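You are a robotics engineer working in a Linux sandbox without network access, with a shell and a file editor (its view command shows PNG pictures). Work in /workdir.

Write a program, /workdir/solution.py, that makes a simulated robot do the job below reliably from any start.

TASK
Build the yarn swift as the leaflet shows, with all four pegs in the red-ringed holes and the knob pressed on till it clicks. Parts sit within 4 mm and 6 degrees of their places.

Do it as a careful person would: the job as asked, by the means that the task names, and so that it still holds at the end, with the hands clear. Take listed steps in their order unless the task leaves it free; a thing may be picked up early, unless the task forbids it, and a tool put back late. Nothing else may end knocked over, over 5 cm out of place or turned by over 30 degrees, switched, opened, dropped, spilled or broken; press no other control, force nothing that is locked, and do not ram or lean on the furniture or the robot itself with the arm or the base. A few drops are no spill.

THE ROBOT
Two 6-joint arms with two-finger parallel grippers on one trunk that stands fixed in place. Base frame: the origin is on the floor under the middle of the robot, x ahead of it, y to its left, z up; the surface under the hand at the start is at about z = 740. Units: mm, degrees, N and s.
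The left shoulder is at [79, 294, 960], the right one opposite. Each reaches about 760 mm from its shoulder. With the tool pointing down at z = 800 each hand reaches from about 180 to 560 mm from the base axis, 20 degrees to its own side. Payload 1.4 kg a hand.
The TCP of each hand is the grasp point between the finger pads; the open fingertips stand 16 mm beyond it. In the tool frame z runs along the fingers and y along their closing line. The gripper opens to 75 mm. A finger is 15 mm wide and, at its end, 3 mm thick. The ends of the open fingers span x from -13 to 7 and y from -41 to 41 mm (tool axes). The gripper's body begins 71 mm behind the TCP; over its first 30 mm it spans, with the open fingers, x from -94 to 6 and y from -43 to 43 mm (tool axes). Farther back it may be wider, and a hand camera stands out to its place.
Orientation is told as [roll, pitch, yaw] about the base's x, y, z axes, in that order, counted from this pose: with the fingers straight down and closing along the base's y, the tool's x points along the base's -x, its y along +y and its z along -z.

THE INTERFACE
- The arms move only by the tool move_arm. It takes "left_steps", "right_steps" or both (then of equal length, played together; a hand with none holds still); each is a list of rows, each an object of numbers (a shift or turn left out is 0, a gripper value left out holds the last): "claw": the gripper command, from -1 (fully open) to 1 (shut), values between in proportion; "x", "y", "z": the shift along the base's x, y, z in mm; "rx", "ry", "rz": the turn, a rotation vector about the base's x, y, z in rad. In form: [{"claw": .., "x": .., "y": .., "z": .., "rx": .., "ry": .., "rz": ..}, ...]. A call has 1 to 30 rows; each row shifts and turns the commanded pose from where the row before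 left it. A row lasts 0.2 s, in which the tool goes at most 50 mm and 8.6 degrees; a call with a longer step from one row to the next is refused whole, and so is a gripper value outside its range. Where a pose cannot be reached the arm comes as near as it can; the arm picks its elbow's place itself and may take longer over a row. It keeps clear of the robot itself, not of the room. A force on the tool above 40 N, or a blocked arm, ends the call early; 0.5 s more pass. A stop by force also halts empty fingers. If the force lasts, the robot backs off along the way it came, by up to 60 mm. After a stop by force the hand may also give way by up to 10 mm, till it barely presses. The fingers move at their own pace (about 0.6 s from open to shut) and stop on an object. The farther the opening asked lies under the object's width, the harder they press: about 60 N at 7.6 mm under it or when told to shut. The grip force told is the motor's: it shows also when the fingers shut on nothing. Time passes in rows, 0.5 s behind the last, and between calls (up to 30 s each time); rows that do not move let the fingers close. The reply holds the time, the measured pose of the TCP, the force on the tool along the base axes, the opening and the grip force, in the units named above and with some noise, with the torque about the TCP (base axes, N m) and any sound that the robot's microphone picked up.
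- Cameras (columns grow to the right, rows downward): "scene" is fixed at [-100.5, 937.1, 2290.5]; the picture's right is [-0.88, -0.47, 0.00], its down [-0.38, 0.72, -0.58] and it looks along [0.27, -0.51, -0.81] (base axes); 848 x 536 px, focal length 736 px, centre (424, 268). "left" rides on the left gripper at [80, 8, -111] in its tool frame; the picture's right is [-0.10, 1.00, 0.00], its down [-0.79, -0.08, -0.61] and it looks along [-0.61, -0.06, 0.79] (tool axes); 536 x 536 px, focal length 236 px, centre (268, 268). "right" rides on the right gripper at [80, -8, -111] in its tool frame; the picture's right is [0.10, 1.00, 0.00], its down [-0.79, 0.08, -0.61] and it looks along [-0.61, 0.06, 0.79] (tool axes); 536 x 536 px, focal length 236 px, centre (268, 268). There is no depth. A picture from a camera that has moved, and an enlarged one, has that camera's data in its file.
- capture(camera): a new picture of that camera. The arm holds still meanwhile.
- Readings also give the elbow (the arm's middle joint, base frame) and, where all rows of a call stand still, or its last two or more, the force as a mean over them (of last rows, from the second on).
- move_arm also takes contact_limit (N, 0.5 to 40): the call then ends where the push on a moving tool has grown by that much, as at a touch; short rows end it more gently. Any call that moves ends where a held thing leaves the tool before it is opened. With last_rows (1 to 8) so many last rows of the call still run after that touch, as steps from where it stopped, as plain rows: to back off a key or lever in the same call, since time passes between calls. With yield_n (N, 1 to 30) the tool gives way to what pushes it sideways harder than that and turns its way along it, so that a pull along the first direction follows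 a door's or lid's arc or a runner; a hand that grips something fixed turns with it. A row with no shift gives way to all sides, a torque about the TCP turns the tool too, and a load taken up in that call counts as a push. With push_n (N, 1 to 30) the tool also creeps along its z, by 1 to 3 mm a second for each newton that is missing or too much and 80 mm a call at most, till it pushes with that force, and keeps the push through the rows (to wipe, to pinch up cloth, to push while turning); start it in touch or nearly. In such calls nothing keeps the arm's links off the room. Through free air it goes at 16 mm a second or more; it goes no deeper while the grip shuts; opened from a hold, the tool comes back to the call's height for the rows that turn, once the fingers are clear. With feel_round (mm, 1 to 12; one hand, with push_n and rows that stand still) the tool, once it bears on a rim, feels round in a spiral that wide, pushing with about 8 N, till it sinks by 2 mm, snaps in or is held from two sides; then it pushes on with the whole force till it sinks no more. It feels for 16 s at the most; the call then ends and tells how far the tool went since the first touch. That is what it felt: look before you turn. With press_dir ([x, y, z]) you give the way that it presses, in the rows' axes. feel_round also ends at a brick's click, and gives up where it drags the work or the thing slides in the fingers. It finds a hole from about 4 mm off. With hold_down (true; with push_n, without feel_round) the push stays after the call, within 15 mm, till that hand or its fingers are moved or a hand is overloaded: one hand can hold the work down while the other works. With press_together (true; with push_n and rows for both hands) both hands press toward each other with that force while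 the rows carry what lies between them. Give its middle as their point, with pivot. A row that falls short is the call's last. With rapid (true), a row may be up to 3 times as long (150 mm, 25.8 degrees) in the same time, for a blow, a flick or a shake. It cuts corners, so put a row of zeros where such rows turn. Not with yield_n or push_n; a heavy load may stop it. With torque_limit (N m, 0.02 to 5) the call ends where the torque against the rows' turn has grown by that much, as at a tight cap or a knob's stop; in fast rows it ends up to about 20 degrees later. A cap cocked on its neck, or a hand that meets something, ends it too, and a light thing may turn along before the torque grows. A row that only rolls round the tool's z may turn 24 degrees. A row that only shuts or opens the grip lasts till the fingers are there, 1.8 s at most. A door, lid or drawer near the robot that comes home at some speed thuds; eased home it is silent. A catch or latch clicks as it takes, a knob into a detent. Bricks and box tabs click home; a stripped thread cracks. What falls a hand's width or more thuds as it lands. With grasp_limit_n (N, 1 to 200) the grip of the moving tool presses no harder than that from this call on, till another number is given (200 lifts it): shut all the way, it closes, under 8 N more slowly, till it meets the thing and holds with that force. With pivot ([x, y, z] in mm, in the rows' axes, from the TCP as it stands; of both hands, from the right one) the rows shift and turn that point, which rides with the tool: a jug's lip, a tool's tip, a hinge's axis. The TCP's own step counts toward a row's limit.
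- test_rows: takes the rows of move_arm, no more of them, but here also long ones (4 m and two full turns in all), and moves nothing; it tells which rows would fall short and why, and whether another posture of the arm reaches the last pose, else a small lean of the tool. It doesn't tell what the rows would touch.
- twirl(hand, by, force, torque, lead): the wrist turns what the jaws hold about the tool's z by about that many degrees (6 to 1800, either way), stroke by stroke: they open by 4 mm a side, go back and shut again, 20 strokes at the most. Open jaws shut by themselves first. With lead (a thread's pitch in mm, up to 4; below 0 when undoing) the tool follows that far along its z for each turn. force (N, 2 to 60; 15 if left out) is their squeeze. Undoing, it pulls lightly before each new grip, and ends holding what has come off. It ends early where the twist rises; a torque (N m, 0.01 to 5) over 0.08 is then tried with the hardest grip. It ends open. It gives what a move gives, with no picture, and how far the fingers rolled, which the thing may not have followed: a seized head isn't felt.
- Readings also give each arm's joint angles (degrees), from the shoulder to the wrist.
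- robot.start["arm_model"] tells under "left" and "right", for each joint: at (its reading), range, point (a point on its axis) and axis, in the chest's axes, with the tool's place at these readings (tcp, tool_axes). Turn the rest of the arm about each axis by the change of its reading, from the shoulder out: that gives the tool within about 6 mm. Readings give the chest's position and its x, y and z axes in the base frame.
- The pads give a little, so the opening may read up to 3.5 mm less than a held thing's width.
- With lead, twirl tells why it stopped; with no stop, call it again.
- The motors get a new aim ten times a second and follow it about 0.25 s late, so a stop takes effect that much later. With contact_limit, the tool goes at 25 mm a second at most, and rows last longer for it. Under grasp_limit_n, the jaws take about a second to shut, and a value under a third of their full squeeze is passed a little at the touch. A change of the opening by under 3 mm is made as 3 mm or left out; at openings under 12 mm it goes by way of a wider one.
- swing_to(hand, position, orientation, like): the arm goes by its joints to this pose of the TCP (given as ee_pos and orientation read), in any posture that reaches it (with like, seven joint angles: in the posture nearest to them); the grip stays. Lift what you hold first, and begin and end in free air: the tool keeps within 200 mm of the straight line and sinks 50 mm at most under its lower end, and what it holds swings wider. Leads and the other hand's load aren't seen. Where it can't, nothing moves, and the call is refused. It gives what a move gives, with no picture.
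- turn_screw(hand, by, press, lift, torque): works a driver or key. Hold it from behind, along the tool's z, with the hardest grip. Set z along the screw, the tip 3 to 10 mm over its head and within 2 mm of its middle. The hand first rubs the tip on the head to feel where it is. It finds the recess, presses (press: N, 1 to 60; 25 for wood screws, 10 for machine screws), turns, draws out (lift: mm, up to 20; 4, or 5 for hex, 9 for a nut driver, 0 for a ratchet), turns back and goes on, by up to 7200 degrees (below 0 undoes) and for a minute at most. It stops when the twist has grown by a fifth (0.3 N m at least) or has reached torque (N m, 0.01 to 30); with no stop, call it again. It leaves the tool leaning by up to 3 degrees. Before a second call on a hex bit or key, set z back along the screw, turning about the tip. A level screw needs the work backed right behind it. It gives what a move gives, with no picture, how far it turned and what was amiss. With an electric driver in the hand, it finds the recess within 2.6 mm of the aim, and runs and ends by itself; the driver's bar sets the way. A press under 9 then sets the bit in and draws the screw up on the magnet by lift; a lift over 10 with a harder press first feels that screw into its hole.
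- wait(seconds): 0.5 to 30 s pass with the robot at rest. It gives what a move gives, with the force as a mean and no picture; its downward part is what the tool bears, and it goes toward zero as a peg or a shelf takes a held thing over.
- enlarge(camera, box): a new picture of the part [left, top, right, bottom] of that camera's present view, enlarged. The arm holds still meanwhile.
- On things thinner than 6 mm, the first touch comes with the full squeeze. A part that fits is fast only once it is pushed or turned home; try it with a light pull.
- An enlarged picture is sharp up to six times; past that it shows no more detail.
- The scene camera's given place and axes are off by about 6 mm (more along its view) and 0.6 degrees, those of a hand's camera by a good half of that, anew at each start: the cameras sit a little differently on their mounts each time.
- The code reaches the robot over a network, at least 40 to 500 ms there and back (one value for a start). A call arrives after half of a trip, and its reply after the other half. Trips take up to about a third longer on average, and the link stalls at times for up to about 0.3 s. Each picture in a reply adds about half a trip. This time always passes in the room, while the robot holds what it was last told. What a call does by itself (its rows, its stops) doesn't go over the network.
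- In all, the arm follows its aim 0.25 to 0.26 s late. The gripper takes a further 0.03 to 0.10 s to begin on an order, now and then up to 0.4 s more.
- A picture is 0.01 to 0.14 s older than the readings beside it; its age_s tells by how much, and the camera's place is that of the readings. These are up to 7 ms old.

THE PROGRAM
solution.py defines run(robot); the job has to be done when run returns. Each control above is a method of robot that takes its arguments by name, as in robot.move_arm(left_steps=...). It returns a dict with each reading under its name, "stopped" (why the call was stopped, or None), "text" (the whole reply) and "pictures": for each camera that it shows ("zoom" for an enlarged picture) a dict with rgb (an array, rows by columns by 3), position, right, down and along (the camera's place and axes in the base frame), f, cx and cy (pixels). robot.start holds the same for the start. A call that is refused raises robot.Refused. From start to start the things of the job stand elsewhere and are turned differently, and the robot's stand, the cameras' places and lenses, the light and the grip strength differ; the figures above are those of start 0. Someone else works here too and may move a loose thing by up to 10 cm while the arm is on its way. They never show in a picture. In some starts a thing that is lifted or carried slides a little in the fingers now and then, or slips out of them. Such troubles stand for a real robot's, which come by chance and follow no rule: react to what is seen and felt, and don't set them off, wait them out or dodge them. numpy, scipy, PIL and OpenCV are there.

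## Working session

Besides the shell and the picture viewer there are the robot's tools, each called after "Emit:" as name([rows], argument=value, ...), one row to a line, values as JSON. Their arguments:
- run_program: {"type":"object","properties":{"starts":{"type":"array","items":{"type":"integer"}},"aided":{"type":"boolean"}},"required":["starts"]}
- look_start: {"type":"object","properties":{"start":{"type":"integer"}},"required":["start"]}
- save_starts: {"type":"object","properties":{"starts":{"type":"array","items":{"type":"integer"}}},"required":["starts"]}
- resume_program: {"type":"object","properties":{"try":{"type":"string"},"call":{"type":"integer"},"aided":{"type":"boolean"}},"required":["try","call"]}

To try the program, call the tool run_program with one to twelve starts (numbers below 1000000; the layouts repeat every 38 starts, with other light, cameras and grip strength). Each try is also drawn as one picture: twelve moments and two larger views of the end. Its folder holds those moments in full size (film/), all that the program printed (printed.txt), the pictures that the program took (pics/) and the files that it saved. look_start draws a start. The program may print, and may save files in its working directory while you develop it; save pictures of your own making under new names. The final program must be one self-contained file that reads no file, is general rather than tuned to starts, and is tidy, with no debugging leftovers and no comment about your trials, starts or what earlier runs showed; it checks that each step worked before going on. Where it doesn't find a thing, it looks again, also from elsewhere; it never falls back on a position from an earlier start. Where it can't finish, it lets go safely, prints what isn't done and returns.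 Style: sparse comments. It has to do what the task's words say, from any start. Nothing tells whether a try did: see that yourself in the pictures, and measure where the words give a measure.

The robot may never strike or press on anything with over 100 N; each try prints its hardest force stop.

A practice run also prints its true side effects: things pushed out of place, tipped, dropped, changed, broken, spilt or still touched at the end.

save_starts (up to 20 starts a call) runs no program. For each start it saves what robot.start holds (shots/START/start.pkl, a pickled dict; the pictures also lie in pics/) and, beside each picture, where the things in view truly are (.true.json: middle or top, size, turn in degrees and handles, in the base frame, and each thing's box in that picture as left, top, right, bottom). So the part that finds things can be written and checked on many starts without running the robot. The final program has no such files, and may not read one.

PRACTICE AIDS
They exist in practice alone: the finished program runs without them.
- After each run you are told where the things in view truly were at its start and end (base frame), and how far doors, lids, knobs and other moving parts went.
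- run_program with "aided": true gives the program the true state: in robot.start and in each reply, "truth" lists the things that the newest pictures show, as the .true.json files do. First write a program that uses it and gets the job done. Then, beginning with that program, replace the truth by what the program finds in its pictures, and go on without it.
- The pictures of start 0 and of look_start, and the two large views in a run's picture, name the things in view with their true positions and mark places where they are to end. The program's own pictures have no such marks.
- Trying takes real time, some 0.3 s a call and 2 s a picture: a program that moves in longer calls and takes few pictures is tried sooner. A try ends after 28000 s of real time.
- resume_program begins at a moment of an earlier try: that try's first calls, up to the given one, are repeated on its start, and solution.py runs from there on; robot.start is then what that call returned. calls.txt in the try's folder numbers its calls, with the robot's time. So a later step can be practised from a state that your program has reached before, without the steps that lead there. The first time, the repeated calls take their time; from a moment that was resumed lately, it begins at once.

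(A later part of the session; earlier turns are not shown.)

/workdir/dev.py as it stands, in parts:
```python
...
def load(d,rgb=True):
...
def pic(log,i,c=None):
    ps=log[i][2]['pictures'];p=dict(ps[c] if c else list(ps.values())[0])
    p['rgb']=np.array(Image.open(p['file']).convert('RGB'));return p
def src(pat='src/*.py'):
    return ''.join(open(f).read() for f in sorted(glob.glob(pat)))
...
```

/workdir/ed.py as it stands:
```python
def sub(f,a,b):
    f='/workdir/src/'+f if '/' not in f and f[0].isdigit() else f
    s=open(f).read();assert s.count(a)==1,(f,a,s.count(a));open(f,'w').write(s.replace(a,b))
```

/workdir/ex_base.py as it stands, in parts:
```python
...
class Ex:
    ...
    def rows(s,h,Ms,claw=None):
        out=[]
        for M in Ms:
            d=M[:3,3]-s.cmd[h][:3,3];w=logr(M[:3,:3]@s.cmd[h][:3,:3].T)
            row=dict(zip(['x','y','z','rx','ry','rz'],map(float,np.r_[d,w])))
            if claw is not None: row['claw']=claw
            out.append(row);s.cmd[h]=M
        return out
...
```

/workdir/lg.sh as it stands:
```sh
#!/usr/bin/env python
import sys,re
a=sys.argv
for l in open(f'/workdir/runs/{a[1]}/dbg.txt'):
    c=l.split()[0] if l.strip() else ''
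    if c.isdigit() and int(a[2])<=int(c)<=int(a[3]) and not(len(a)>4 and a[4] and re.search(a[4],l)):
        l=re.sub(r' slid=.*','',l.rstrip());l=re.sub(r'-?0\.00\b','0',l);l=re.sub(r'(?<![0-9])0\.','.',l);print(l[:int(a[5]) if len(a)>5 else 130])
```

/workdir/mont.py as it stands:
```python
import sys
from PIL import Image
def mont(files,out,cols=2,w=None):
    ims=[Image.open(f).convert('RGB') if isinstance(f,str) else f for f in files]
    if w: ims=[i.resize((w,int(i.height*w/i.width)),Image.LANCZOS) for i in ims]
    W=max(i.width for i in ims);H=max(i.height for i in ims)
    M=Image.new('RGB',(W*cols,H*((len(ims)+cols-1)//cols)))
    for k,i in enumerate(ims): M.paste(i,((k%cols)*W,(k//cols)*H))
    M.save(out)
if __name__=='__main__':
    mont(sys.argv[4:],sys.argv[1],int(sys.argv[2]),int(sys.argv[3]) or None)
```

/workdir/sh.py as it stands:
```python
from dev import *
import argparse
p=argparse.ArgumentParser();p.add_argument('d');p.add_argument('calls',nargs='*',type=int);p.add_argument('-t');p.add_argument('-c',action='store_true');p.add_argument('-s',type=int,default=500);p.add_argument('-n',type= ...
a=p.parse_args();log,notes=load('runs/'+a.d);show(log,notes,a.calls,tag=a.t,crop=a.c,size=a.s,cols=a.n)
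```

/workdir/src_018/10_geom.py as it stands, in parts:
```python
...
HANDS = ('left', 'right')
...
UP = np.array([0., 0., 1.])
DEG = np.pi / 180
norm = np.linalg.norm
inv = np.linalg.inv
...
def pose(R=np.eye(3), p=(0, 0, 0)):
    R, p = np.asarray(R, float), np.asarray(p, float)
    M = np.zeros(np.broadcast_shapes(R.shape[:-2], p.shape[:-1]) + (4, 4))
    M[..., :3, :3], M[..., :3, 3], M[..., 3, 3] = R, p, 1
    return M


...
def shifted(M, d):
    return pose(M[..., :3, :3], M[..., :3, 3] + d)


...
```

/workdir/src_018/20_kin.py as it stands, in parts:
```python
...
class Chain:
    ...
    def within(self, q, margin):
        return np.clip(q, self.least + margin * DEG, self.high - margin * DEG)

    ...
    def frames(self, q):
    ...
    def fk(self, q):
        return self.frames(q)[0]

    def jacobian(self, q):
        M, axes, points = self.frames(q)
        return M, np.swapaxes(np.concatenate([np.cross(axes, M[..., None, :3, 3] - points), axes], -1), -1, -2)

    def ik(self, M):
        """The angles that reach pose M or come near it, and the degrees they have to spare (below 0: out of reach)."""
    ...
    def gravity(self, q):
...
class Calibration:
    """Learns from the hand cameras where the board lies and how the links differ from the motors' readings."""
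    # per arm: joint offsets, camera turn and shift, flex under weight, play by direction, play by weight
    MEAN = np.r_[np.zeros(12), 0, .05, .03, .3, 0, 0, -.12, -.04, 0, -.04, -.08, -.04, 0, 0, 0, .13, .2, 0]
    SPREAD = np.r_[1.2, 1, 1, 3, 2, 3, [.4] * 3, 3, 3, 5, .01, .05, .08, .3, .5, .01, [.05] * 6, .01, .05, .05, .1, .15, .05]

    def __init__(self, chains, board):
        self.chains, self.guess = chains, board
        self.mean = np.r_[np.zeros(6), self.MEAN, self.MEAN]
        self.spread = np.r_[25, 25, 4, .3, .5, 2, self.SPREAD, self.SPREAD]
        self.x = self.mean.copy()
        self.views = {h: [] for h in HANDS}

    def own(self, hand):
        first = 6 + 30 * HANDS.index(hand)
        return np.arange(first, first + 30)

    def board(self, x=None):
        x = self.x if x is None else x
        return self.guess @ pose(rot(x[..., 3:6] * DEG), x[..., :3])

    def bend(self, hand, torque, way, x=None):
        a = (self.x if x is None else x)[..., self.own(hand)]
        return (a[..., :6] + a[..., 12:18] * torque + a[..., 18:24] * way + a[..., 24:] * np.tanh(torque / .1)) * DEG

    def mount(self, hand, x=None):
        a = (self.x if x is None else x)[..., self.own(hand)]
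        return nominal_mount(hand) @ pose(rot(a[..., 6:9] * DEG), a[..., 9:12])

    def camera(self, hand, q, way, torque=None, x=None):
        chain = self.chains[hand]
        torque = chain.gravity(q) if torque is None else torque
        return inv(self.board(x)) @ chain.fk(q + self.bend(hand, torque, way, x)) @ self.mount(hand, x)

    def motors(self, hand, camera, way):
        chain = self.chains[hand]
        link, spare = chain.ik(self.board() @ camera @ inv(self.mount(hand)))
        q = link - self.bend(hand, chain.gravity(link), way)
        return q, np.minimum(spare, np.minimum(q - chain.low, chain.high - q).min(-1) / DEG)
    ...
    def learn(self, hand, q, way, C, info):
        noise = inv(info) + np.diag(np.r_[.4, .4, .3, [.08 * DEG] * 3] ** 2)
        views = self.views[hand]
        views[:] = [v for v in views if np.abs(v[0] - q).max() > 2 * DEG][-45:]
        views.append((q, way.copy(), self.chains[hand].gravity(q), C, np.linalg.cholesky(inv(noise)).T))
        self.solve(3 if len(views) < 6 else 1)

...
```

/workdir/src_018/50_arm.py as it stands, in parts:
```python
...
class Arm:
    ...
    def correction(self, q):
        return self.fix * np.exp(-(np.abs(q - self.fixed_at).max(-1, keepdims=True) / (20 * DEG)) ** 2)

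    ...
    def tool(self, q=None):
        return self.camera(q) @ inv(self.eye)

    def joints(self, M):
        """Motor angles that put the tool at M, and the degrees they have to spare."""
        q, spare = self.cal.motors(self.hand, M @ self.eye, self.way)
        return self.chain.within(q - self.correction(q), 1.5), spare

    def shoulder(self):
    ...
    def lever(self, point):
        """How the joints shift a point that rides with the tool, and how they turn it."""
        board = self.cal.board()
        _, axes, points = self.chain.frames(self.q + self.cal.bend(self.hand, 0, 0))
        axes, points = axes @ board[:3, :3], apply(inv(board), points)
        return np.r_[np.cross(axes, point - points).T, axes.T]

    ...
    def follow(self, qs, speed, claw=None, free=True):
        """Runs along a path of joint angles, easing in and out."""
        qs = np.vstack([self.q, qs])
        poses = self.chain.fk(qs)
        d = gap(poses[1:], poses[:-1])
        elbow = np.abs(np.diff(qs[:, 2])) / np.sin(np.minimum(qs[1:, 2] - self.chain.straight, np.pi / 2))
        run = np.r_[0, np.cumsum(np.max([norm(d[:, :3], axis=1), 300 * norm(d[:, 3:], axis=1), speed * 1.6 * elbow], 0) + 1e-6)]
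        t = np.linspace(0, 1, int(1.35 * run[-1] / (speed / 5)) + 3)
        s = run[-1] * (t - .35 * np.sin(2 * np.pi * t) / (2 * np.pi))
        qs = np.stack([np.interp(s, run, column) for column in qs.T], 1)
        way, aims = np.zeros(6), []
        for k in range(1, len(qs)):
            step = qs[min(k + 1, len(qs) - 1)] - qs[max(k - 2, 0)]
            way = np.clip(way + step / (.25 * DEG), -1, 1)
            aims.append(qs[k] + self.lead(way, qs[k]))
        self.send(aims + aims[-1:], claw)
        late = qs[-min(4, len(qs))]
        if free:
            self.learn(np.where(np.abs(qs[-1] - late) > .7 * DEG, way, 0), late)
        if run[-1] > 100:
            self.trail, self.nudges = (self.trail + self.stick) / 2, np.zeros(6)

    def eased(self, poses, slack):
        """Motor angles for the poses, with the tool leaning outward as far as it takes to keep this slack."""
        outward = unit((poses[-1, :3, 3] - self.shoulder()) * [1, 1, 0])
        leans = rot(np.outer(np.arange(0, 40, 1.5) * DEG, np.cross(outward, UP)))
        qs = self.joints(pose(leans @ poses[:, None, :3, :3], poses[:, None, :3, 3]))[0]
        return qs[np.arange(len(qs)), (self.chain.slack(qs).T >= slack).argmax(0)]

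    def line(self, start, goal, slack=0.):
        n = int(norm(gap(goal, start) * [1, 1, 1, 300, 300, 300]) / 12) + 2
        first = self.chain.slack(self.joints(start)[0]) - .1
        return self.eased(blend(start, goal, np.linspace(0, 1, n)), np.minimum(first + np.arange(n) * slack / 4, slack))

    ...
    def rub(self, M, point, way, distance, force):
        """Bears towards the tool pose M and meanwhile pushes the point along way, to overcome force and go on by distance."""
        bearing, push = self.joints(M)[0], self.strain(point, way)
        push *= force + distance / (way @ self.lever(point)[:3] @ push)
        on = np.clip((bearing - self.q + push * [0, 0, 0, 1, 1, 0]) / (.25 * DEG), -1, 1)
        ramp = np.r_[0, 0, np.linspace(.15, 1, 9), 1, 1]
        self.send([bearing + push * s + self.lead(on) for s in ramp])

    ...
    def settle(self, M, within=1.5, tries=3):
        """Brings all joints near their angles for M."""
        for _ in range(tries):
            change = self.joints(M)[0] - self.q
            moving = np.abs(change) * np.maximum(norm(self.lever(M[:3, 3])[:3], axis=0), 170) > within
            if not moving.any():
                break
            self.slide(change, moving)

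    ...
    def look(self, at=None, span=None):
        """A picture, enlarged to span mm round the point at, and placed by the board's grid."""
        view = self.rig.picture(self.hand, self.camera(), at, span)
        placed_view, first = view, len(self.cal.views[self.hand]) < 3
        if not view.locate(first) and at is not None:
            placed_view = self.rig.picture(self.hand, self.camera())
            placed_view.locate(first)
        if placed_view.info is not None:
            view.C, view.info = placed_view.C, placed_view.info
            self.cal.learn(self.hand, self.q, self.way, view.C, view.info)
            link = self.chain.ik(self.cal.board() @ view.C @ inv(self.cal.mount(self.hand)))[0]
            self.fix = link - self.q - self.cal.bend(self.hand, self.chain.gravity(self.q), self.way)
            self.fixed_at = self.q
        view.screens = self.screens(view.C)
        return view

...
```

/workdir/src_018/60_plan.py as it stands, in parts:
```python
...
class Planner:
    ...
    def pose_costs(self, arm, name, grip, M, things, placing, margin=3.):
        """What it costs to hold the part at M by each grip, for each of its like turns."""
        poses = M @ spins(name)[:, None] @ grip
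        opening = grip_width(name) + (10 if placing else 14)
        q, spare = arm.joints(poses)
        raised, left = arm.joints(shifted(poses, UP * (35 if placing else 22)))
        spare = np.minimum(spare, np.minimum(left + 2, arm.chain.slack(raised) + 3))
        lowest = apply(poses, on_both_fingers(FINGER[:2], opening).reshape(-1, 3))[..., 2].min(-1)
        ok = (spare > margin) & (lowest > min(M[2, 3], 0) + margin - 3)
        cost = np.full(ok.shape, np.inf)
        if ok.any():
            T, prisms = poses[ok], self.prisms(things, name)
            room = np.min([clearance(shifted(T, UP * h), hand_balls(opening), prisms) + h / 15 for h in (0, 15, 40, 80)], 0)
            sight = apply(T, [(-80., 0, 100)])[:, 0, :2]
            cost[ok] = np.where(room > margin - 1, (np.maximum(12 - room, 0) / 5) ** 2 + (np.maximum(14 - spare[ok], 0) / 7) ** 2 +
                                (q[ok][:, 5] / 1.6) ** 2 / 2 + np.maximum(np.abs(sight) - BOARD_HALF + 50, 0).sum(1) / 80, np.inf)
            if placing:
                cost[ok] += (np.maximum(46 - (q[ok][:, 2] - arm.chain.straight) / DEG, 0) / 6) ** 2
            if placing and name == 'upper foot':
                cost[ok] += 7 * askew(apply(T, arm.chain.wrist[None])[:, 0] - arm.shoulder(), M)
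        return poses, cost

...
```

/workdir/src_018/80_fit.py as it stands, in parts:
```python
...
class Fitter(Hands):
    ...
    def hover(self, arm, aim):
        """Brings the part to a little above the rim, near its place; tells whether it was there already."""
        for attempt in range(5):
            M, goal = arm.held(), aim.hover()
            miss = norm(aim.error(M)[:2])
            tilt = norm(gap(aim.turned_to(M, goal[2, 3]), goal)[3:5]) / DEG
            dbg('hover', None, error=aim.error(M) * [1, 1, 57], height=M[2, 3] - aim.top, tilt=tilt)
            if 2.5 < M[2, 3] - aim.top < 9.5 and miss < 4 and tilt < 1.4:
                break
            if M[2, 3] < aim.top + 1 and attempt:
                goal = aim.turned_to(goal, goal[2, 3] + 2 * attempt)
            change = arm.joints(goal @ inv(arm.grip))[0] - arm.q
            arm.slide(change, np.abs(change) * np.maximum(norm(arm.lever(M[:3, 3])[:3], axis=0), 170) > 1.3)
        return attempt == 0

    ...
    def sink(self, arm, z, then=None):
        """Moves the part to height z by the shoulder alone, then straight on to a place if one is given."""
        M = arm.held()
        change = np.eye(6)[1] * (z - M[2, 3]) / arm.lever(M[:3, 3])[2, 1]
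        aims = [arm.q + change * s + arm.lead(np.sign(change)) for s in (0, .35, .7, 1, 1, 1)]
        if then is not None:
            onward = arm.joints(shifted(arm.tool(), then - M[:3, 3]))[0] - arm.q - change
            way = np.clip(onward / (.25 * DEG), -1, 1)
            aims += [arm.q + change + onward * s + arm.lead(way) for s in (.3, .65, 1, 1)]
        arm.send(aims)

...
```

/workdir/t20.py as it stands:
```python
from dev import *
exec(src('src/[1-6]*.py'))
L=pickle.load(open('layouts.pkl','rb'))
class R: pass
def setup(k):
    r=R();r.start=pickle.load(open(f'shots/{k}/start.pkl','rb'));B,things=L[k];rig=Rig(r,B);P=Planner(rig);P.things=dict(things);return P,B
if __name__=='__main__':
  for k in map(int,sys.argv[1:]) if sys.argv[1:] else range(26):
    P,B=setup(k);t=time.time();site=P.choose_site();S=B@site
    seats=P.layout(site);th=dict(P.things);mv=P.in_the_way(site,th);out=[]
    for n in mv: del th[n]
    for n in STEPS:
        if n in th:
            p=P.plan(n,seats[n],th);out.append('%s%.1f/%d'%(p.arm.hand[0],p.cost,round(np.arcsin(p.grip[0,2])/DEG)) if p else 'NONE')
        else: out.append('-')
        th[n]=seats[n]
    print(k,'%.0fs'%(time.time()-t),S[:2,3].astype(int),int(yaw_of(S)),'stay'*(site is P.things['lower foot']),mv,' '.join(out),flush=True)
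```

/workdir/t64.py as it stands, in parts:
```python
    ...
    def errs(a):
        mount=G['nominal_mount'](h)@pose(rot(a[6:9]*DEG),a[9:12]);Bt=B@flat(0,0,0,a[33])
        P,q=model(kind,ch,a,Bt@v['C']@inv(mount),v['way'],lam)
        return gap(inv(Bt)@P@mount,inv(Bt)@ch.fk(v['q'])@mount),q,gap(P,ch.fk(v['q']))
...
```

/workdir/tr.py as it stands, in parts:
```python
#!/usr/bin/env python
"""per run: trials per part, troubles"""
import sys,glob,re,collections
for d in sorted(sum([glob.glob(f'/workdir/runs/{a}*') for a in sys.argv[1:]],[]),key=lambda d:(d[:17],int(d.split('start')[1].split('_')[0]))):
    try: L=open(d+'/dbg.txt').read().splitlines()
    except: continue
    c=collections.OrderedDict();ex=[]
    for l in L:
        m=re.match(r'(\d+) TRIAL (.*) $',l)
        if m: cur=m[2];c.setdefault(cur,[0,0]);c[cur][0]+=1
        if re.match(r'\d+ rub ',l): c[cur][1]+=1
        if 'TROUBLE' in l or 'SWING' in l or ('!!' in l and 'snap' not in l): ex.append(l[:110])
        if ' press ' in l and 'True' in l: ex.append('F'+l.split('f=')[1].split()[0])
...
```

```bash
cd /workdir && cat > e1.py <<'EOF'
from ed import sub
k='20_kin.py'
sub(k,'''    # per arm: joint offsets, camera turn and shift, flex under weight, play by direction, play by weight
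    MEAN = np.r_[np.zeros(12), 0, .05, .03, .3, 0, 0, -.12, -.04, 0, -.04, -.08, -.04, 0, 0, 0, .13, .2, 0]
    SPREAD = np.r_[1.2, 1, 1, 3, 2, 3, [.4] * 3, 3, 3, 5, .01, .05, .08, .3, .5, .01, [.05] * 6, .01, .05, .05, .1, .15, .05]
''','''    # per arm: joint offsets, camera turn and shift, flex under weight, play by direction, play by weight, arm's shift
    MEAN = np.r_[np.zeros(12), 0, .05, .04, .3, .1, 0, -.13, -.05, -.02, -.02, -.07, -.03, 0, 0, 0, .14, .16, 0, 2, 0, 0]
    SPREAD = np.r_[.5, .5, .5, 4, 2, 3, [.3] * 3, 3, 3, 5, .01, .02, .05, .15, .4, .01, [.04] * 6,
                   .01, .05, .05, .1, .15, .05, 2.5, 1.5, 1.5]
    MIDWAY = np.array([0, 35, 85, 60, 90, 0]) * DEG
''')
sub(k,'''        self.spread = np.r_[25, 25, 4, .3, .5, 2, self.SPREAD, self.SPREAD]
''','''        self.spread = np.r_[40, 40, 3, .15, .15, 2, self.SPREAD, self.SPREAD]
''')
sub(k,'''        self.views = {h: [] for h in HANDS}

''','''        self.views = {h: [] for h in HANDS}
        self.midway = {h: (chains[h].gravity(self.MIDWAY), chains[h].jacobian(self.MIDWAY)[1][:3]) for h in HANDS}

''')
sub(k,'''        first = 6 + 30 * HANDS.index(hand)
        return np.arange(first, first + 30)
''','''        return 6 + len(self.MEAN) * HANDS.index(hand) + np.arange(len(self.MEAN))
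''')
sub(k,'''a[..., 24:] * np.tanh(torque / .1)) * DEG
''','''a[..., 24:30] * np.tanh(torque / .1)) * DEG

    def shift(self, hand, x=None):
        """The readings are offset so that, however the links are bent, the fingertips are about right in mid-reach."""
        torque, J = self.midway[hand]
        return (self.x if x is None else x)[..., self.own(hand)[30:]] - self.bend(hand, torque, 0, x) @ J.T
''')
sub(k,'''        return inv(self.board(x)) @ chain.fk(q + self.bend(hand, torque, way, x)) @ self.mount(hand, x)

    def motors(self, hand, camera, way):
        chain = self.chains[hand]
        link, spare = chain.ik(self.board() @ camera @ inv(self.mount(hand)))
''','''        M = shifted(chain.fk(q + self.bend(hand, torque, way, x)), self.shift(hand, x))
        return inv(self.board(x)) @ M @ self.mount(hand, x)

    def links(self, hand, camera, shift=0):
        """The true angles between the links for this pose of the camera, and the degrees they have to spare."""
        return self.chains[hand].ik(shifted(self.board() @ camera @ inv(self.mount(hand)), -shift))

    def motors(self, hand, camera, way):
        chain = self.chains[hand]
        link, spare = self.links(hand, camera, self.shift(hand))
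''')
a='50_arm.py'
sub(a,'''        """Motor angles that put the tool at M, and the degrees they have to spare."""
        q, spare = self.cal.motors(self.hand, M @ self.eye, self.way)
        return self.chain.within(q - self.correction(q), 1.5), spare
''','''        """Motor angles that put the tool at M."""
        q = self.cal.motors(self.hand, M @ self.eye, self.way)[0]
        return self.chain.within(q - self.correction(q), 1.5)

    def links(self, q=None):
        return self.cal.links(self.hand, self.camera(q))[0]

    def leeway(self, M):
        """For the tool at M: the links' angles, and the least spare and slack that they and the motors have."""
        links, spare = self.cal.links(self.hand, M @ self.eye)
        motors, left = self.cal.motors(self.hand, M @ self.eye, self.way)
        return links, np.minimum(spare, left), np.minimum(self.chain.slack(links), self.chain.slack(motors))
''')
sub(a,'''self.chain.frames(self.q + self.cal.bend(self.hand, 0, 0))''','''self.chain.frames(self.links())''')
sub(a,'''        elbow = np.abs(np.diff(qs[:, 2])) / np.sin(np.minimum(qs[1:, 2] - self.chain.straight, np.pi / 2))
''','''        bend = self.links(qs)[:, 2] - self.chain.straight
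        elbow = np.abs(np.diff(bend)) / np.sin(np.minimum(bend[1:], np.pi / 2))
''')
sub(a,'''        qs = self.joints(pose(leans @ poses[:, None, :3, :3], poses[:, None, :3, 3]))[0]
        return qs[np.arange(len(qs)), (self.chain.slack(qs).T >= slack).argmax(0)]
''','''        leaned = pose(leans @ poses[:, None, :3, :3], poses[:, None, :3, 3])
        return self.joints(leaned[np.arange(len(poses)), (self.leeway(leaned)[2].T >= slack).argmax(0)])
''')
sub(a,'''first = self.chain.slack(self.joints(start)[0]) - .1''','''first = self.leeway(start)[2] - .1''')
sub(a,'''bearing, push = self.joints(M)[0],''','''bearing, push = self.joints(M),''')
sub(a,'''change = self.joints(M)[0] - self.q''','''change = self.joints(M) - self.q''')
sub(a,'''            link = self.chain.ik(self.cal.board() @ view.C @ inv(self.cal.mount(self.hand)))[0]
            self.fix = link - self.q - self.cal.bend(self.hand, self.chain.gravity(self.q), self.way)
            self.fixed_at = self.q
''','''            self.fix, self.fixed_at = self.cal.motors(self.hand, view.C, self.way)[0] - self.q, self.q
''')
p='60_plan.py'
sub(p,'''        q, spare = arm.joints(poses)
        raised, left = arm.joints(shifted(poses, UP * (35 if placing else 22)))
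        spare = np.minimum(spare, np.minimum(left + 2, arm.chain.slack(raised) + 3))
''','''        q, spare, _ = arm.leeway(poses)
        _, left, slack = arm.leeway(shifted(poses, UP * (35 if placing else 22)))
        spare = np.minimum(spare, np.minimum(left + 2, slack + 3))
''')
f='80_fit.py'
sub(f,'arm.joints(goal @ inv(arm.grip))[0] - arm.q','arm.joints(goal @ inv(arm.grip)) - arm.q')
sub(f,'arm.joints(shifted(arm.tool(), then - M[:3, 3]))[0]','arm.joints(shifted(arm.tool(), then - M[:3, 3]))')
sub(f,'@ inv(arm.grip))[0]\n            last','@ inv(arm.grip))\n            last')
EOF
python e1.py && grep -n "joints(" src/*.py | grep "\[0\]"; cat > t67.py <<'EOF'
import sys
from dev import *
from t60 import board
D=pickle.load(open('caldata.pkl','rb'))
for name in sys.argv[1:]:
    G={};exec(src(name+'/*.py'),G);DEG=G['DEG'];inv=np.linalg.inv;rows=[]
    for s,(d,start,B) in sorted(D.items()):
        cal=G['Calibration']({h:G['Chain'](start,h) for h in d},B@G['flat'](-15,20,0,.7));errs=[]
        order=[(i/len(d[h]['q'])*40 if i>3 else i-10,h,i) for h in d for i in range(len(d[h]['q']))]
        for k,(_,h,i) in enumerate(sorted(order)):
            v=d[h];q,w,C=v['q'][i],v['way'][i],v['C'][i]
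            if k>=8: errs.append(G['gap'](cal.camera(h,q,w)@inv(v['eye']),C@inv(v['eye'])))
            cal.learn(h,q,w,C,v['info'][i])
            if k==7: e8=G['gap'](cal.board(),B)
        e=np.array(errs);rows.append(np.r_[s,np.sqrt((e[:,:3]**2).sum(1).mean()),np.linalg.norm(e[:,:3],axis=1).max(),np.sqrt((e[:,3:]**2).sum(1).mean())/DEG,e8[:3],e8[5]/DEG,G['gap'](cal.board(),B)[:3]])
    R=np.array(rows);print(name,'rms',R[:,1].round(1),'\n max',R[:,2].round(),'\n mean',R[:,1:4].mean(0),'board after 8',np.sqrt((R[:,4:8]**2).mean(0)),'end',np.sqrt((R[:,8:]**2).mean(0)),R[:,8:].mean(0))
EOF
time python t67.py src_018 src
```

```text
src/80_fit.py:236:            q = arm.joints(pose(self.seat('knob')[0][:3, :3] @ spin[:3, :3], M[:3, 3] - UP * 3) @ inv(arm.grip))
src_018 rms [2.5 1.4 1.  1.  1.1 1.3 1.3 1.1 1.4 1.4 2.2 1.4 1.9 0.9 2.  0.8 0.8 4.5 1.  0.9 1.1 1.9] 
 max [10.  4.  3.  3.  2.  6.  6.  3.  5.  4. 10.  3.  9.  2.  5.  3.  3. 13.  2.  2.  4. 10.] 
 mean [1.5 5.  0.2] board after 8 [10.4  9.1  3.1  1.3] end [10.7  9.2  6. ] [-6.7 -0.6 -5.1]
src rms [1.2 0.9 1.  1.  1.1 0.9 1.  0.9 1.2 1.4 1.2 1.1 1.5 0.9 1.  1.1 0.8 4.5 1.  0.9 1.1 1.6] 
 max [ 4.  2.  2.  3.  2.  2.  3.  2.  4.  4.  4.  2.  7.  2.  2.  6.  2. 13.  3.  2.  3.  9.] 
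 mean [1.2 3.9 0.2] board after 8 [2.7 1.3 1.5 0.3] end [0.9 0.6 0.8] [ 0.1 -0.1 -0.2]
real	0m41.965s
user	0m40.816s
sys	0m1.276s
```

```bash
cd /workdir && sed -i 's/arm.joints(\(.*\))\[0\]/arm.joints(\1)/; s/a.joints(\(park\[[a-z.]*\]\))\[0\]/a.joints(\1)/g; s/a.joints(\(shifted([A-Za-z.]*,UP\*[0-9]*)\))\[0\]/a.joints(\1)/g' t21.py t20.py; python tr.py 018; grep -n "TRIAL spindle" runs/018_start19/dbg.txt | head -8
```

```text
018_start8 yaw 60 uf1 spi2 ris1 rin1 la1 ua1+1r p1 p1 p1 p1 kno1 | F14
018_start10 yaw 115 uf1 spi1 ris1 rin1 la1 ua1+6r p1 p1 p1 p1 kno1 | F14
018_start12 yaw 115 uf1 spi1 ris1 rin1 la1+1r ua1 p1 p1 p1 p1 kno1 | F18
018_start14 yaw 154 uf1 spi1 ris1 rin1 la1 ua1+2r p1 p1 p1 p1 kno1 | 85 TROUBLE e=the upper foot is not where it was | F14
018_start15 yaw 115 uf1 spi1 ris1 rin1 la1+3r ua1+1r p1 p1 p1 p1 kno1 | F14
018_start17 yaw 50 uf1 spi1 ris1 rin1 la2 ua1+2r p4 p1 p1 | 231 TROUBLE e=the lower arm is not seated | 354 !! text=right joints allow a turn about the tool's z of: [110.0, -120.0] | stops so far: 1 | stopped in ro | 354 TROUBLE e=the right arm stopped short: stopped in row 4 (right hand): the arm was blocked; the commanded p | 385 !! text=right joints allow a turn about the tool's z of: [120.0, -110.0] | stops so far: 2 | stopped in ro | 385 TROUBLE e=the right arm stopped short: stopped in row 5 (right hand): the arm was blocked; the commanded p | 419 !! text=right joints allow a turn about the tool's z of: [110.0, -120.0] | stops so far: 3 | stopped in ro
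018_start18 yaw 145 uf1 spi1 ris1 rin1 la1+4r ua1+3r p1 p1 p1 p1 kno1 | F14
018_start19 yaw 135 uf1 spi6 ris1 rin1 la1+1r ua1+5r p1 p1 p1 p1 kno1 | 211 TROUBLE e=the ring is not where it was | F14
018_start20 yaw 65 uf2 spi1 ris1 rin1 la1+4r ua1+1r p1 p3 p1 p1 kno1 | 23 TROUBLE e=the knob is not where it was | F14
018_start21 yaw 145 uf2 spi1 ris1 rin1 la1 ua1+1r p1 p1 p1 p1 kno1 | F18
116:109 TRIAL spindle 
135:121 TRIAL spindle 
151:130 TRIAL spindle 
168:140 TRIAL spindle 
179:147 TRIAL spindle 
196:157 TRIAL spindle 
```

```bash
cd /workdir && ./lg.sh 018_start19 100 168 "trim|rest|hover" 150 | head -70
```

```text
101 loose spindle v101 sup .63/206 moved=[.68 -.19 -.02 -.12 -.48 0]
101 over err=[-1.96 2.37 54.87 .99 .60 -.45]
104 loose spindle v104 sup .64/428 moved=[.43 .28 -.03 .10 -.77 0]
104 at grip miss=[.09 -.30 -.35 .07 .23 .06]
105 shut opening=11.00
106 gripped v106 sup .62/122 moved=[.14 -.07 0 .41 .03 .01] grip=[-2.68 .38 70.11]
109 TRIAL spindle
111 held spindle v111 sup .67/186 moved=[.72 -.13 .09 .21 -.04 0] n=1
111 stand v111 sup .78/508 moved=[-.17 -.05 -.05 -.02 -.03 -.03]
113 held spindle v113 sup .60/181 moved=[-4.76 .18 -3.40 -.24 -5.15 -.02] n=27
113 stand v113 sup .76/534 moved=[-.01 .01 -.06 -.02 -.03 .01]
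118 held spindle v118 sup .56/181 moved=[-.07 .07 0 -.08 -.05 -.01] n=27
118 stand v118 sup .77/1029 moved=[-.01 -.02 -.09 -.01 -.06 -.01]
118 aligned parts=[.42 .40 0]
120 held spindle v120 sup .58/182 moved=[-.16 -.09 .01 .07 -.09 .01] n=27
120 stand v120 sup .76/506 moved=[.13 .11 -.08 -.05 -.01 .01]
120 DEPTH spindle rim=20 miss=[.48 1.28 22.89 1.58 -.53 -.37] own=[-.14 -1.36]
121 TRIAL spindle
123 held spindle v123 sup .64/184 moved=[-.08 .12 .01 -.07 -.04 -.01] n=27
123 stand v123 sup .79/486 moved=[-.07 -.10 -.03 -.04 -.04 0]
125 held spindle v125 sup .59/182 moved=[-.27 .13 0 -.07 -.16 -.01] n=27
125 stand v125 sup .78/495 moved=[-.07 -.07 -.03 -.01 -.05 -.01]
127 held spindle v127 sup .62/183 moved=[.10 -.13 0 .06 .06 .01] n=27
127 stand v127 sup .77/989 moved=[-.02 -.02 -.06 0 -.09 -.01]
127 aligned parts=[.46 .39 0]
129 held spindle v129 sup .55/181 moved=[.29 .05 .01 -.01 .18 0] n=27
129 stand v129 sup .77/497 moved=[-.04 -.04 -.03 0 -.07 -.01]
129 DEPTH spindle rim=20 miss=[1.16 .54 22.77 .29 -.53 .04] own=[-.98 -.82]
130 TRIAL spindle
132 held spindle v132 sup .64/184 moved=[.70 -.12 .03 .09 .42 0] n=27
132 stand v132 sup .79/488 moved=[.12 .11 -.02 -.04 -.04 .01]
134 held spindle v134 sup .62/185 moved=[-.21 -.18 .03 .12 -.07 .01] n=27
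134 stand v134 sup .77/509 moved=[.07 .09 -.07 -.04 -.01 .01]
137 held spindle v137 sup .61/183 moved=[-.34 .22 .03 -.14 -.21 -.01] n=27
137 stand v137 sup .76/1017 moved=[-.08 -.08 -.08 -.02 -.06 -.01]
137 aligned parts=[.85 .38 0]
139 held spindle v139 sup .58/183 moved=[.14 .01 .03 -.01 .09 0] n=27
139 stand v139 sup .77/504 moved=[-.08 -.09 -.03 .01 -.05 -.01]
139 DEPTH spindle rim=20 miss=[1.27 2.00 22.57 .80 -.87 .12] own=[-.71 -2.26]
140 TRIAL spindle
142 held spindle v142 sup .63/184 moved=[.23 -.05 0 .03 .14 0] n=27
142 stand v142 sup .78/487 moved=[.11 .07 -.03 -.03 -.04 .01]
144 held spindle v144 sup .58/183 moved=[-.17 0 -.01 .02 -.12 0] n=27
144 stand v144 sup .77/503 moved=[-.11 -.09 -.03 0 -.06 -.01]
144 aligned parts=[.19 .31 0]
146 held spindle v146 sup .55/183 moved=[-.05 -.05 0 .02 -.02 0] n=27
146 stand v146 sup .77/505 moved=[-.02 -.02 -.03 .01 -.06 .01]
146 DEPTH spindle rim=20 miss=[.90 .85 22.76 .97 -.76 -.07] own=[-.65 -1.06]
147 TRIAL spindle
149 held spindle v149 sup .64/184 moved=[.16 .12 .03 -.09 .13 -.01] n=27
149 stand v149 sup .78/489 moved=[.06 .03 -.02 -.02 -.06 0]
151 held spindle v151 sup .59/185 moved=[.39 -.13 .03 .07 .26 0] n=27
151 stand v151 sup .75/502 moved=[.02 .05 -.05 -.02 -.04 .01]
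154 held spindle v154 sup .56/184 moved=[.18 .09 .03 -.03 .10 0] n=27
154 stand v154 sup .77/1006 moved=[-.04 -.05 -.06 -.02 -.10 0]
154 aligned parts=[.38 .34 0]
156 held spindle v156 sup .62/188 moved=[3.77 -.24 4.04 .33 4.91 .02] n=27
156 stand v156 sup .80/492 moved=[0 0 -.04 0 -.05 .01]
156 DEPTH spindle rim=20 miss=[1.96 -2.96 18.92 -4.18 -1.34 -.14] own=[-2.65 2.36]
157 TRIAL spindle
159 held spindle v159 sup .63/180 moved=[-4.79 .22 -4.34 -.32 -5.68 -.02] n=27
159 stand v159 sup .77/539 moved=[.06 .09 -.06 -.02 -.02 .01]
161 held spindle v161 sup .65/188 moved=[4.87 -.21 3.83 .28 5.43 .02] n=27
161 stand v161 sup .80/480 moved=[-.07 -.09 -.03 -.01 -.05 -.01]
166 held spindle v166 sup .57/182 moved=[.01 0 .05 .03 .07 0] n=27
166 stand v166 sup .77/1017 moved=[.02 .04 -.08 -.02 -.06 0]
166 aligned parts=[.48 .10 0]
168 held spindle v168 sup .61/142 moved=[-2.95 -.04 1.13 .08 -1.24 0] n=27
168 stand v168 sup .76/546 moved=[-.34 -.26 -.06 .01 -.05 0]
168 DEPTH spindle rim=20 miss=[-.53 3.51 11.15 1.47 -.34 -.02] own=[1.42 -3.25]
```

```bash
cd /workdir && python sh.py 018_start19 111 113 120 156 159 161 -c -t held -s 420 -n 3; cat src/40_shapes.py
```

```text
def box(low, high):
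    """A convex solid as rows (normal, offset) with normal . x <= offset inside."""
    return np.c_[np.r_[np.eye(3), -np.eye(3)], np.r_[high, np.negative(low)]]


def hull(points):
    return np.unique(np.round(ConvexHull(points).equations, 4), axis=0) * [1, 1, 1, -1]


def placed(solid, M):
    n = solid[:, :3] @ M[:3, :3].T
    return np.c_[n, solid[:, 3] + n @ M[:3, 3]]


def circle(n):
    a = (np.arange(n) + .5) * 2 * np.pi / n
    return np.c_[np.cos(a), np.sin(a), np.zeros(n)]


def hidden(X, eye, solids, grow):
    out = np.zeros(len(X), bool)
    for solid in solids:
        room = solid[:, 3] + grow - solid[:, :3] @ eye
        rate = (X - eye) @ solid[:, :3].T
        t = room / np.where(np.abs(rate) < 1e-9, 1e-9, rate)
        out |= np.where(rate < 0, t, 0).max(1) < np.where(rate < 0, 1, np.minimum(t, 1)).min(1)
    return out


class Shape:
    """Edges to be seen and convex solids, in a frame at the middle of the underside."""

    def __init__(self, colour, weight=0., lines=(), circles=(), profile=(), solids=()):
        self.colour, self.weight, self.lines, self.circles = colour, weight, np.array(lines, float), list(circles)
        self.profile, self.solids = np.array(profile, float), list(solids)
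        for (r0, z0, _), (r1, z1, _) in zip(self.profile[:-1], self.profile[1:]):
            if z1 > z0:
                self.solids.append(hull(np.r_[circle(20) * r0 + UP * z0, circle(20) * r1 + UP * z1]))
        if len(self.profile):
            r, z = self.profile[:, :2].max(0)
            self.size = np.array([2 * r, 2 * r, z])
        else:
            self.size = np.round(np.ptp(self.lines.reshape(-1, 3), axis=0))
        self.round = len(self.profile) > 0

    def contour(self, eye, step):
        """Points on the edges and on the outline seen from eye, with their directions."""
        pieces = []

        def line(a, b):
            n = max(1, int(norm(b - a) / step))
            pieces.append((a + (b - a) * (np.arange(n)[:, None] + .5) / n, np.tile(unit(b - a), (n, 1))))

        for a, b in self.lines:
            line(a, b)
        for x, z, r in self.circles:
            e = circle(max(10, int(2 * np.pi * r / step)))
            pieces.append((e * r + [x, 0, z], np.cross(UP, e)))
        slopes = unit(np.diff(self.profile[:, :2], axis=0)[:, ::-1] * [1, -1]) if self.round else ()
        for i in range(1, len(slopes)):
            r, z, crease = self.profile[i]
            e = circle(max(10, int(2 * np.pi * r / step)))
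            X = e * r + UP * z
            below, above = [((e * nr + UP * nz) * (eye - X)).sum(1) > 0 for nr, nz in slopes[i - 1:i + 1]]
            shown = (below != above) | (below & (crease > 0))
            pieces.append((X[shown], np.cross(UP, e)[shown]))
        for (nr, nz), (r0, z0, _), (r1, z1, _) in zip(slopes, self.profile[:-1], self.profile[1:]):
            c = (nr * r0 - nz * (eye[2] - z0)) / (nr * norm(eye[:2]) + 1e-9)
            for s in (1, -1):
                if abs(c) < 1 and z1 > z0:
                    a = np.arctan2(eye[1], eye[0]) + s * np.arccos(c)
                    e = np.array([np.cos(a), np.sin(a), 0])
                    line(e * r0 + UP * z0, e * r1 + UP * z1)
        X, D = [np.concatenate(p) for p in zip(*pieces)]
        seen = ~hidden(X, eye, self.solids, -.12)
        return X[seen], D[seen]


WOOD_WEIGHT = 5.9e-6  # N per cubic mm


def bar(colour, length, width, height, notch=0., up=True, circles=()):
    a, b, n, h = length / 2 - .1, width / 2 - .06, notch / 2, height
    low, mid, top = .2, h / 2 - .2, h - .2
    side = [(-a, low), (a, low), (a, top)] + [(n, top), (n, mid), (-n, mid), (-n, top)] * (notch > 0) + [(-a, top)]
    side = [(x, z if up else h - z) for x, z in side]
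    lines = [((x, -b, z), (x, b, z)) for x, z in side]
    lines += [((x, y, z), (u, y, w)) for y in (-b, b) for (x, z), (u, w) in zip(side, side[1:] + side[:1])]
    solids = [box((-a, -b, low), (-n, b, top)), box((n, -b, low), (a, b, top)),
              box((-a, -b, low if up else h - mid), (a, b, mid if up else top))]
    return Shape(colour, length * width * height * WOOD_WEIGHT, lines, circles, solids=solids)


def turned(colour, weight, profile, bore=0.):
    top = profile[-1][1]
    return Shape(colour, weight, circles=[(0, top, bore / 2)] * (bore > 0), profile=[(0, 0, 0)] + profile + [(0, top, 0)])


RED_HOLE = 155.
RINGS = [(s * x, z, r) for s in (1, -1) for x in (110, RED_HOLE, 200) for z, r in ((18.2, 12.3), (18.2, 6.4), (17.9, 4.9))]
PEGS = ('peg 1', 'peg 2', 'peg 3', 'peg 4')
SHAPES = {
    'lower foot': bar('dark', 240, 40, 24, 41, True, [(0, 11.8, 6.3)]),
    'upper foot': bar('dark', 240, 40, 24, 41, False, [(0, 23.9, 6.4)]),
    'lower arm': bar('light', 440, 32, 18, 33, True, [(0, 8.8, 6.4)] + RINGS),
    'upper arm': bar('light', 440, 32, 18, 33, False, [(0, 17.9, 6.45)] + RINGS),
    'block': bar('light', 250, 50, 20),
    'riser': turned('light', .2, [(21, 0, 1), (21, 9, 1), (16, 14, 1), (16, 24, 1), (19, 27, 1), (19, 30, 1)], 12.4),
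    'ring': turned('brass', .6, [(17.7, 0, 1), (17.7, 7.1, 1), (17.5, 8.05, 0)], 12.55),
    'knob': turned('red', .1, [(11, 0, 0), (14, 3, 0), (14, 14, 0), (11, 20, 1), (1, 22, 0)]),
    'spindle': turned('grey', .75, [(4.8, 0, 0), (6, 1.5, 0), (6, 77, 0), (5.4, 78, 1), (4, 78, 0), (4, 87.2, 0), (2.9, 88.9, 1)]),
    'peg': turned('dark', .1, [(3.5, 0, 0), (4.6, 1.5, 0), (4.6, 13, 0), (8.1, 13, 0), (8.1, 16, 0), (6.65, 30, 0), (6.65, 80, 0),
                           (8.85, 96, 0), (7.05, 102, 1), (1, 104, 0)]),
}
SHAPES.update({name: SHAPES['peg'] for name in PEGS})


def edge_candidates(view, uv, normal, reach):
    """Offsets and strengths of the three clearest edges along each normal."""
    if view.tones is None:
        view.tones = cv2.GaussianBlur((view.rgb.astype('f4') + 20) ** 2.2, (0, 0), .7)
    offsets = np.arange(-reach - 2, reach + 3)
    along = normal[:, ::-1] * [-1, 1]
    points = uv[:, None] + offsets[:, None] * normal[:, None]
    tones = np.mean([sample(view.tones, points + k * along[:, None]) for k in (-1.5, 0, 1.5)], 0)
    slope = (tones[:, 2:] - tones[:, :-2]) / 2
    g = norm(slope, axis=-1)
    a, b, c = g[:, :-2], g[:, 1:-1], g[:, 2:]
    ratio = slope[:, 1:-1] / tones[:, 2:-2] / 2.2
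    strength = np.sqrt(ratio.mean(-1) ** 2 + 3 * ratio.var(-1))
    peak = np.where((b > a) & (b >= c), strength, 0)
    where = offsets[2:-2] + np.clip((a - c) / np.minimum(2 * (a - 2 * b + c), -1e-6), -.5, .5)
    best = np.argsort(-peak, 1)[:, :3]
    return np.take_along_axis(where, best, 1), np.take_along_axis(peak, best, 1)


class Fit:
    """A fitted pose. Its support is the share of the edges that were seen, lengthwise and crosswise ones counting alike."""

    def __init__(self, M, marks):
        self.M, self.marks = M, marks
        weight, lengthwise = [np.concatenate([[]] + [m[key] for m in marks]) for key in ('weight', 'lengthwise')]
        groups = [g for g in (weight[lengthwise > 0], weight[lengthwise == 0]) if len(g) >= 12]
        self.count, self.support = len(weight), np.mean([g.mean() for g in groups] or [0])

    def at_middle(self):
        weights = [m['weight'][(np.abs(m['X'][:, 0]) < 24) & ~m['lengthwise']] for m in self.marks]
        return np.concatenate([[0]] + weights).mean()


def fit(shape, M, spread, views, others=(), reach=4.):
    """The pose near M at which the shape's edges match the views. spread: mm and degrees, or an information matrix."""
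    prior = np.diag((np.array(spread) * ([1] * 3 + [DEG] * 3)) ** -2.) if np.ndim(spread) == 1 else spread
    if shape.round:
        prior = prior + 1e5 * np.outer(*[np.r_[0, 0, 0, M[:3, 2]]] * 2)
    first = M
    for width in (reach, max(reach / 2.5, .8), .5):
        marks = []
        for view in views:
            eye = view.C[:3, 3]
            per_mm = view.f / max(60, np.sort(view.depth(apply(M, shape.size * [[.3, 0, 1], [0, 0, .5], [-.3, 0, 1]])))[0])
            X, D = shape.contour(apply(inv(M), eye), max(4 / per_mm, shape.size.max() / 250))
            P = apply(M, X)
            uv = view.project(P)
            run = view.project(P + D @ M[:3, :3].T) - uv
            ok = view.inside(uv, 4) & (view.depth(P) > 40) & (norm(run, axis=1) > .25 * view.f / view.depth(P))
            ok[ok] = ~(hidden(P[ok], eye, others, -.2) | hidden(P[ok], eye, view.screens, .8))
            if ok.sum() < 4:
                continue
            normal = unit(run[ok])[:, ::-1] * [1, -1]
            soft = max(width * per_mm, 2.5)
            where, strength = edge_candidates(view, uv[ok], normal, int(1.3 * soft + 1))
            marks.append(dict(view=view, X=X[ok], uv=uv[ok], normal=normal, where=where, soft=soft,
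                              lengthwise=(np.abs(D[ok, 0]) > .7) & (not shape.round),
                              trust=strength ** 2 / (strength ** 2 + .03 ** 2) * (1 + np.minimum(strength, .2) * 5) / 2))
        for anneal in (.6, .45, .35, .3, .3):
            H, g = prior.copy(), prior @ gap(M, first)
            for m in marks:
                view, P = m['view'], apply(M, m['X'])
                uv, n = view.project(P), m['normal']
                r = ((uv - m['uv']) * n).sum(1)[:, None] - m['where']
                w = m['trust'] * np.exp(-r ** 2 / (2 * (anneal * m['soft']) ** 2))
                total = w.sum(1) + 1e-9
                m['miss'], m['weight'] = (w * r).sum(1) / total, total / (total + .15)
                G = np.c_[n * view.f, -((uv - view.centre) * n).sum(1)] / view.depth(P)[:, None] @ view.C[:3, :3].T
                J = np.c_[G, np.cross(P - M[:3, 3], G)]
                weight = m['weight'] / (.3 * m['soft']) ** 2 / 4
                H += J.T @ (J * weight[:, None])
                g += J.T @ (weight * m['miss'])
            M = nudged(M, -np.linalg.solve(H, g))
    return Fit(M, marks)
```

View /workdir/pics/a.png

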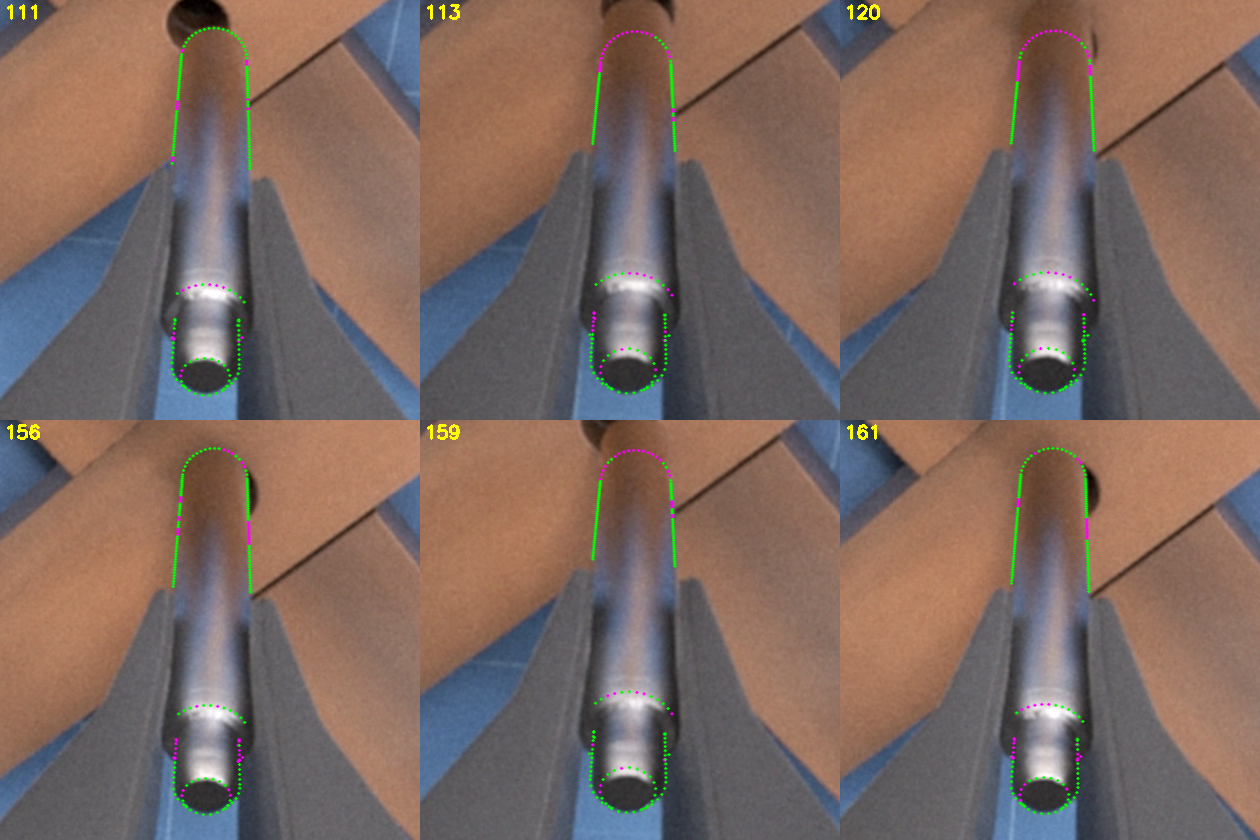

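```bash
cd /workdir && cat > t68.py <<'EOF'
from dev import *
G={};exec(src(),G);DEG=G['DEG'];inv=np.linalg.inv
for r in sorted(glob.glob('runs/01[6-8]_start*')):
    log,notes=load(r)
    for n in notes:
        if n['tag'].startswith('held') and (np.abs(n['k']['moved'][:3]).max()>1.6 or np.abs(n['k']['moved'][3:]).max()>1.5):
            name=n['tag'][5:];c,C,info,scr=n['view'];h=log[c][1]['camera'];a=n['state'][3][h]
            v=G['View'](pic(log,c),C,h);v.screens=scr;T=C@inv(a[3])
            others=[G['placed'](s,M) for k,M in n['things'].items() if k!=name for s in G['SHAPES'][k].solids]
            f=G['fit'](G['SHAPES'][name],T@a[5],G['in_frame']([.7,.2,.2,.3,1,.3],T),[v],others,1.5)
            s=G['fit'](G['SHAPES'][name],n['M'],G['in_frame']([.7,.2,.2,.3,1,.3],T),[v],others,1.5)
            d=G['gap'](inv(T)@n['M'],inv(T)@f.M)
            if np.abs(d[:3]).max()>1: print(r[5:],c,name,'%.2f>%.2f'%(f.support,s.support),(d*[1,1,1,57,57,57])[[0,2,4]].round(1))
EOF
python t68.py | awk '{printf "%s; ", $0} NR%3==0{print ""}' | sed 's/_start/s/g; s/  */ /g'
```

```text
016s16 96 upper foot 0.65>0.78 [ 1.7 -3.6 1.4]; 016s16 231 spindle 0.57>0.64 [-5.8 -3.1 -5.7]; 016s16 237 spindle 0.59>0.63 [-0.2 4.4 2.8]; 
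016s2 331 upper arm 0.74>0.83 [-2.4 5. -2. ]; 016s23 220 upper foot 0.74>0.81 [-0.9 2. -0.7]; 016s23 312 upper foot 0.68>0.82 [-1.5 4. -1.4]; 
016s23 435 spindle 0.58>0.60 [-3.7 1.1 -1.7]; 016s23 517 lower arm 0.67>0.81 [-2.1 5.6 -2.6]; 016s5 128 spindle 0.55>0.67 [1.4 5.2 2.2]; 
016s5 277 upper arm 0.68>0.83 [-3. 7.8 -3.8]; 016s6 212 lower arm 0.75>0.82 [-1. 2.3 -1. ]; 017s11 76 upper foot 0.72>0.83 [-1.3 3.5 -2. ]; 
017s13 340 peg 3 0.67>0.71 [ 0.4 -1.7 -1.8]; 017s23 53 upper foot 0.64>0.83 [-2. 5.2 -2. ]; 017s23 179 spindle 0.61>0.66 [-5.2 3.3 -1.4]; 
017s23 264 lower arm 0.67>0.81 [-1.8 5.4 -2.3]; 017s23 299 upper arm 0.70>0.83 [-1.6 5.3 -2.7]; 017s23 376 peg 2 0.75>0.79 [ 0.3 -1.1 -1. ]; 
017s4 137 riser 0.15>0.22 [-6.4 7.1 2. ]; 017s4 139 riser 0.17>0.27 [ 1.4 -2. 3.1]; 017s4 146 riser 0.32>0.37 [ 1.2 -4.7 -4.1]; 
017s4 155 riser 0.34>0.41 [ 0.6 -2.2 -2. ]; 017s4 160 riser 0.42>0.65 [-0.1 0.1 -0.1]; 017s6 78 upper foot 0.68>0.83 [-2.2 4.3 -2.7]; 
017s6 132 upper foot 0.77>0.83 [-0.8 2.4 -0.1]; 018s10 214 upper arm 0.77>0.84 [-1.5 3. -1.2]; 018s14 365 peg 1 0.67>0.79 [ 0.5 -1.7 -1.9]; 
018s14 399 peg 2 0.75>0.80 [ 0.3 -1.3 -1. ]; 018s17 170 ring 0.65>0.69 [ 1.3 -2. 1.1]; 018s19 113 spindle 0.55>0.60 [-4.8 -3.5 -5.2]; 
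018s19 156 spindle 0.58>0.62 [3.8 4. 4.9]; 018s19 159 spindle 0.57>0.62 [-4.7 -4.3 -5.6]; 018s19 161 spindle 0.61>0.65 [4.7 3.8 5.3]; 
018s19 168 spindle 0.56>0.61 [-2.5 1.1 -1. ]; 018s19 174 spindle 0.55>0.61 [-4.4 -2.5 -4.3]; 018s19 366 peg 1 0.70>0.81 [ 0.5 -1.7 0.2]; 
018s19 400 peg 2 0.65>0.70 [-2.8 1.6 -2.2]; 018s21 71 upper foot 0.73>0.85 [-1.3 2.8 -1.2]; 018s8 187 ring 0.72>0.75 [ 1.5 -2.1 1.3]; 
```

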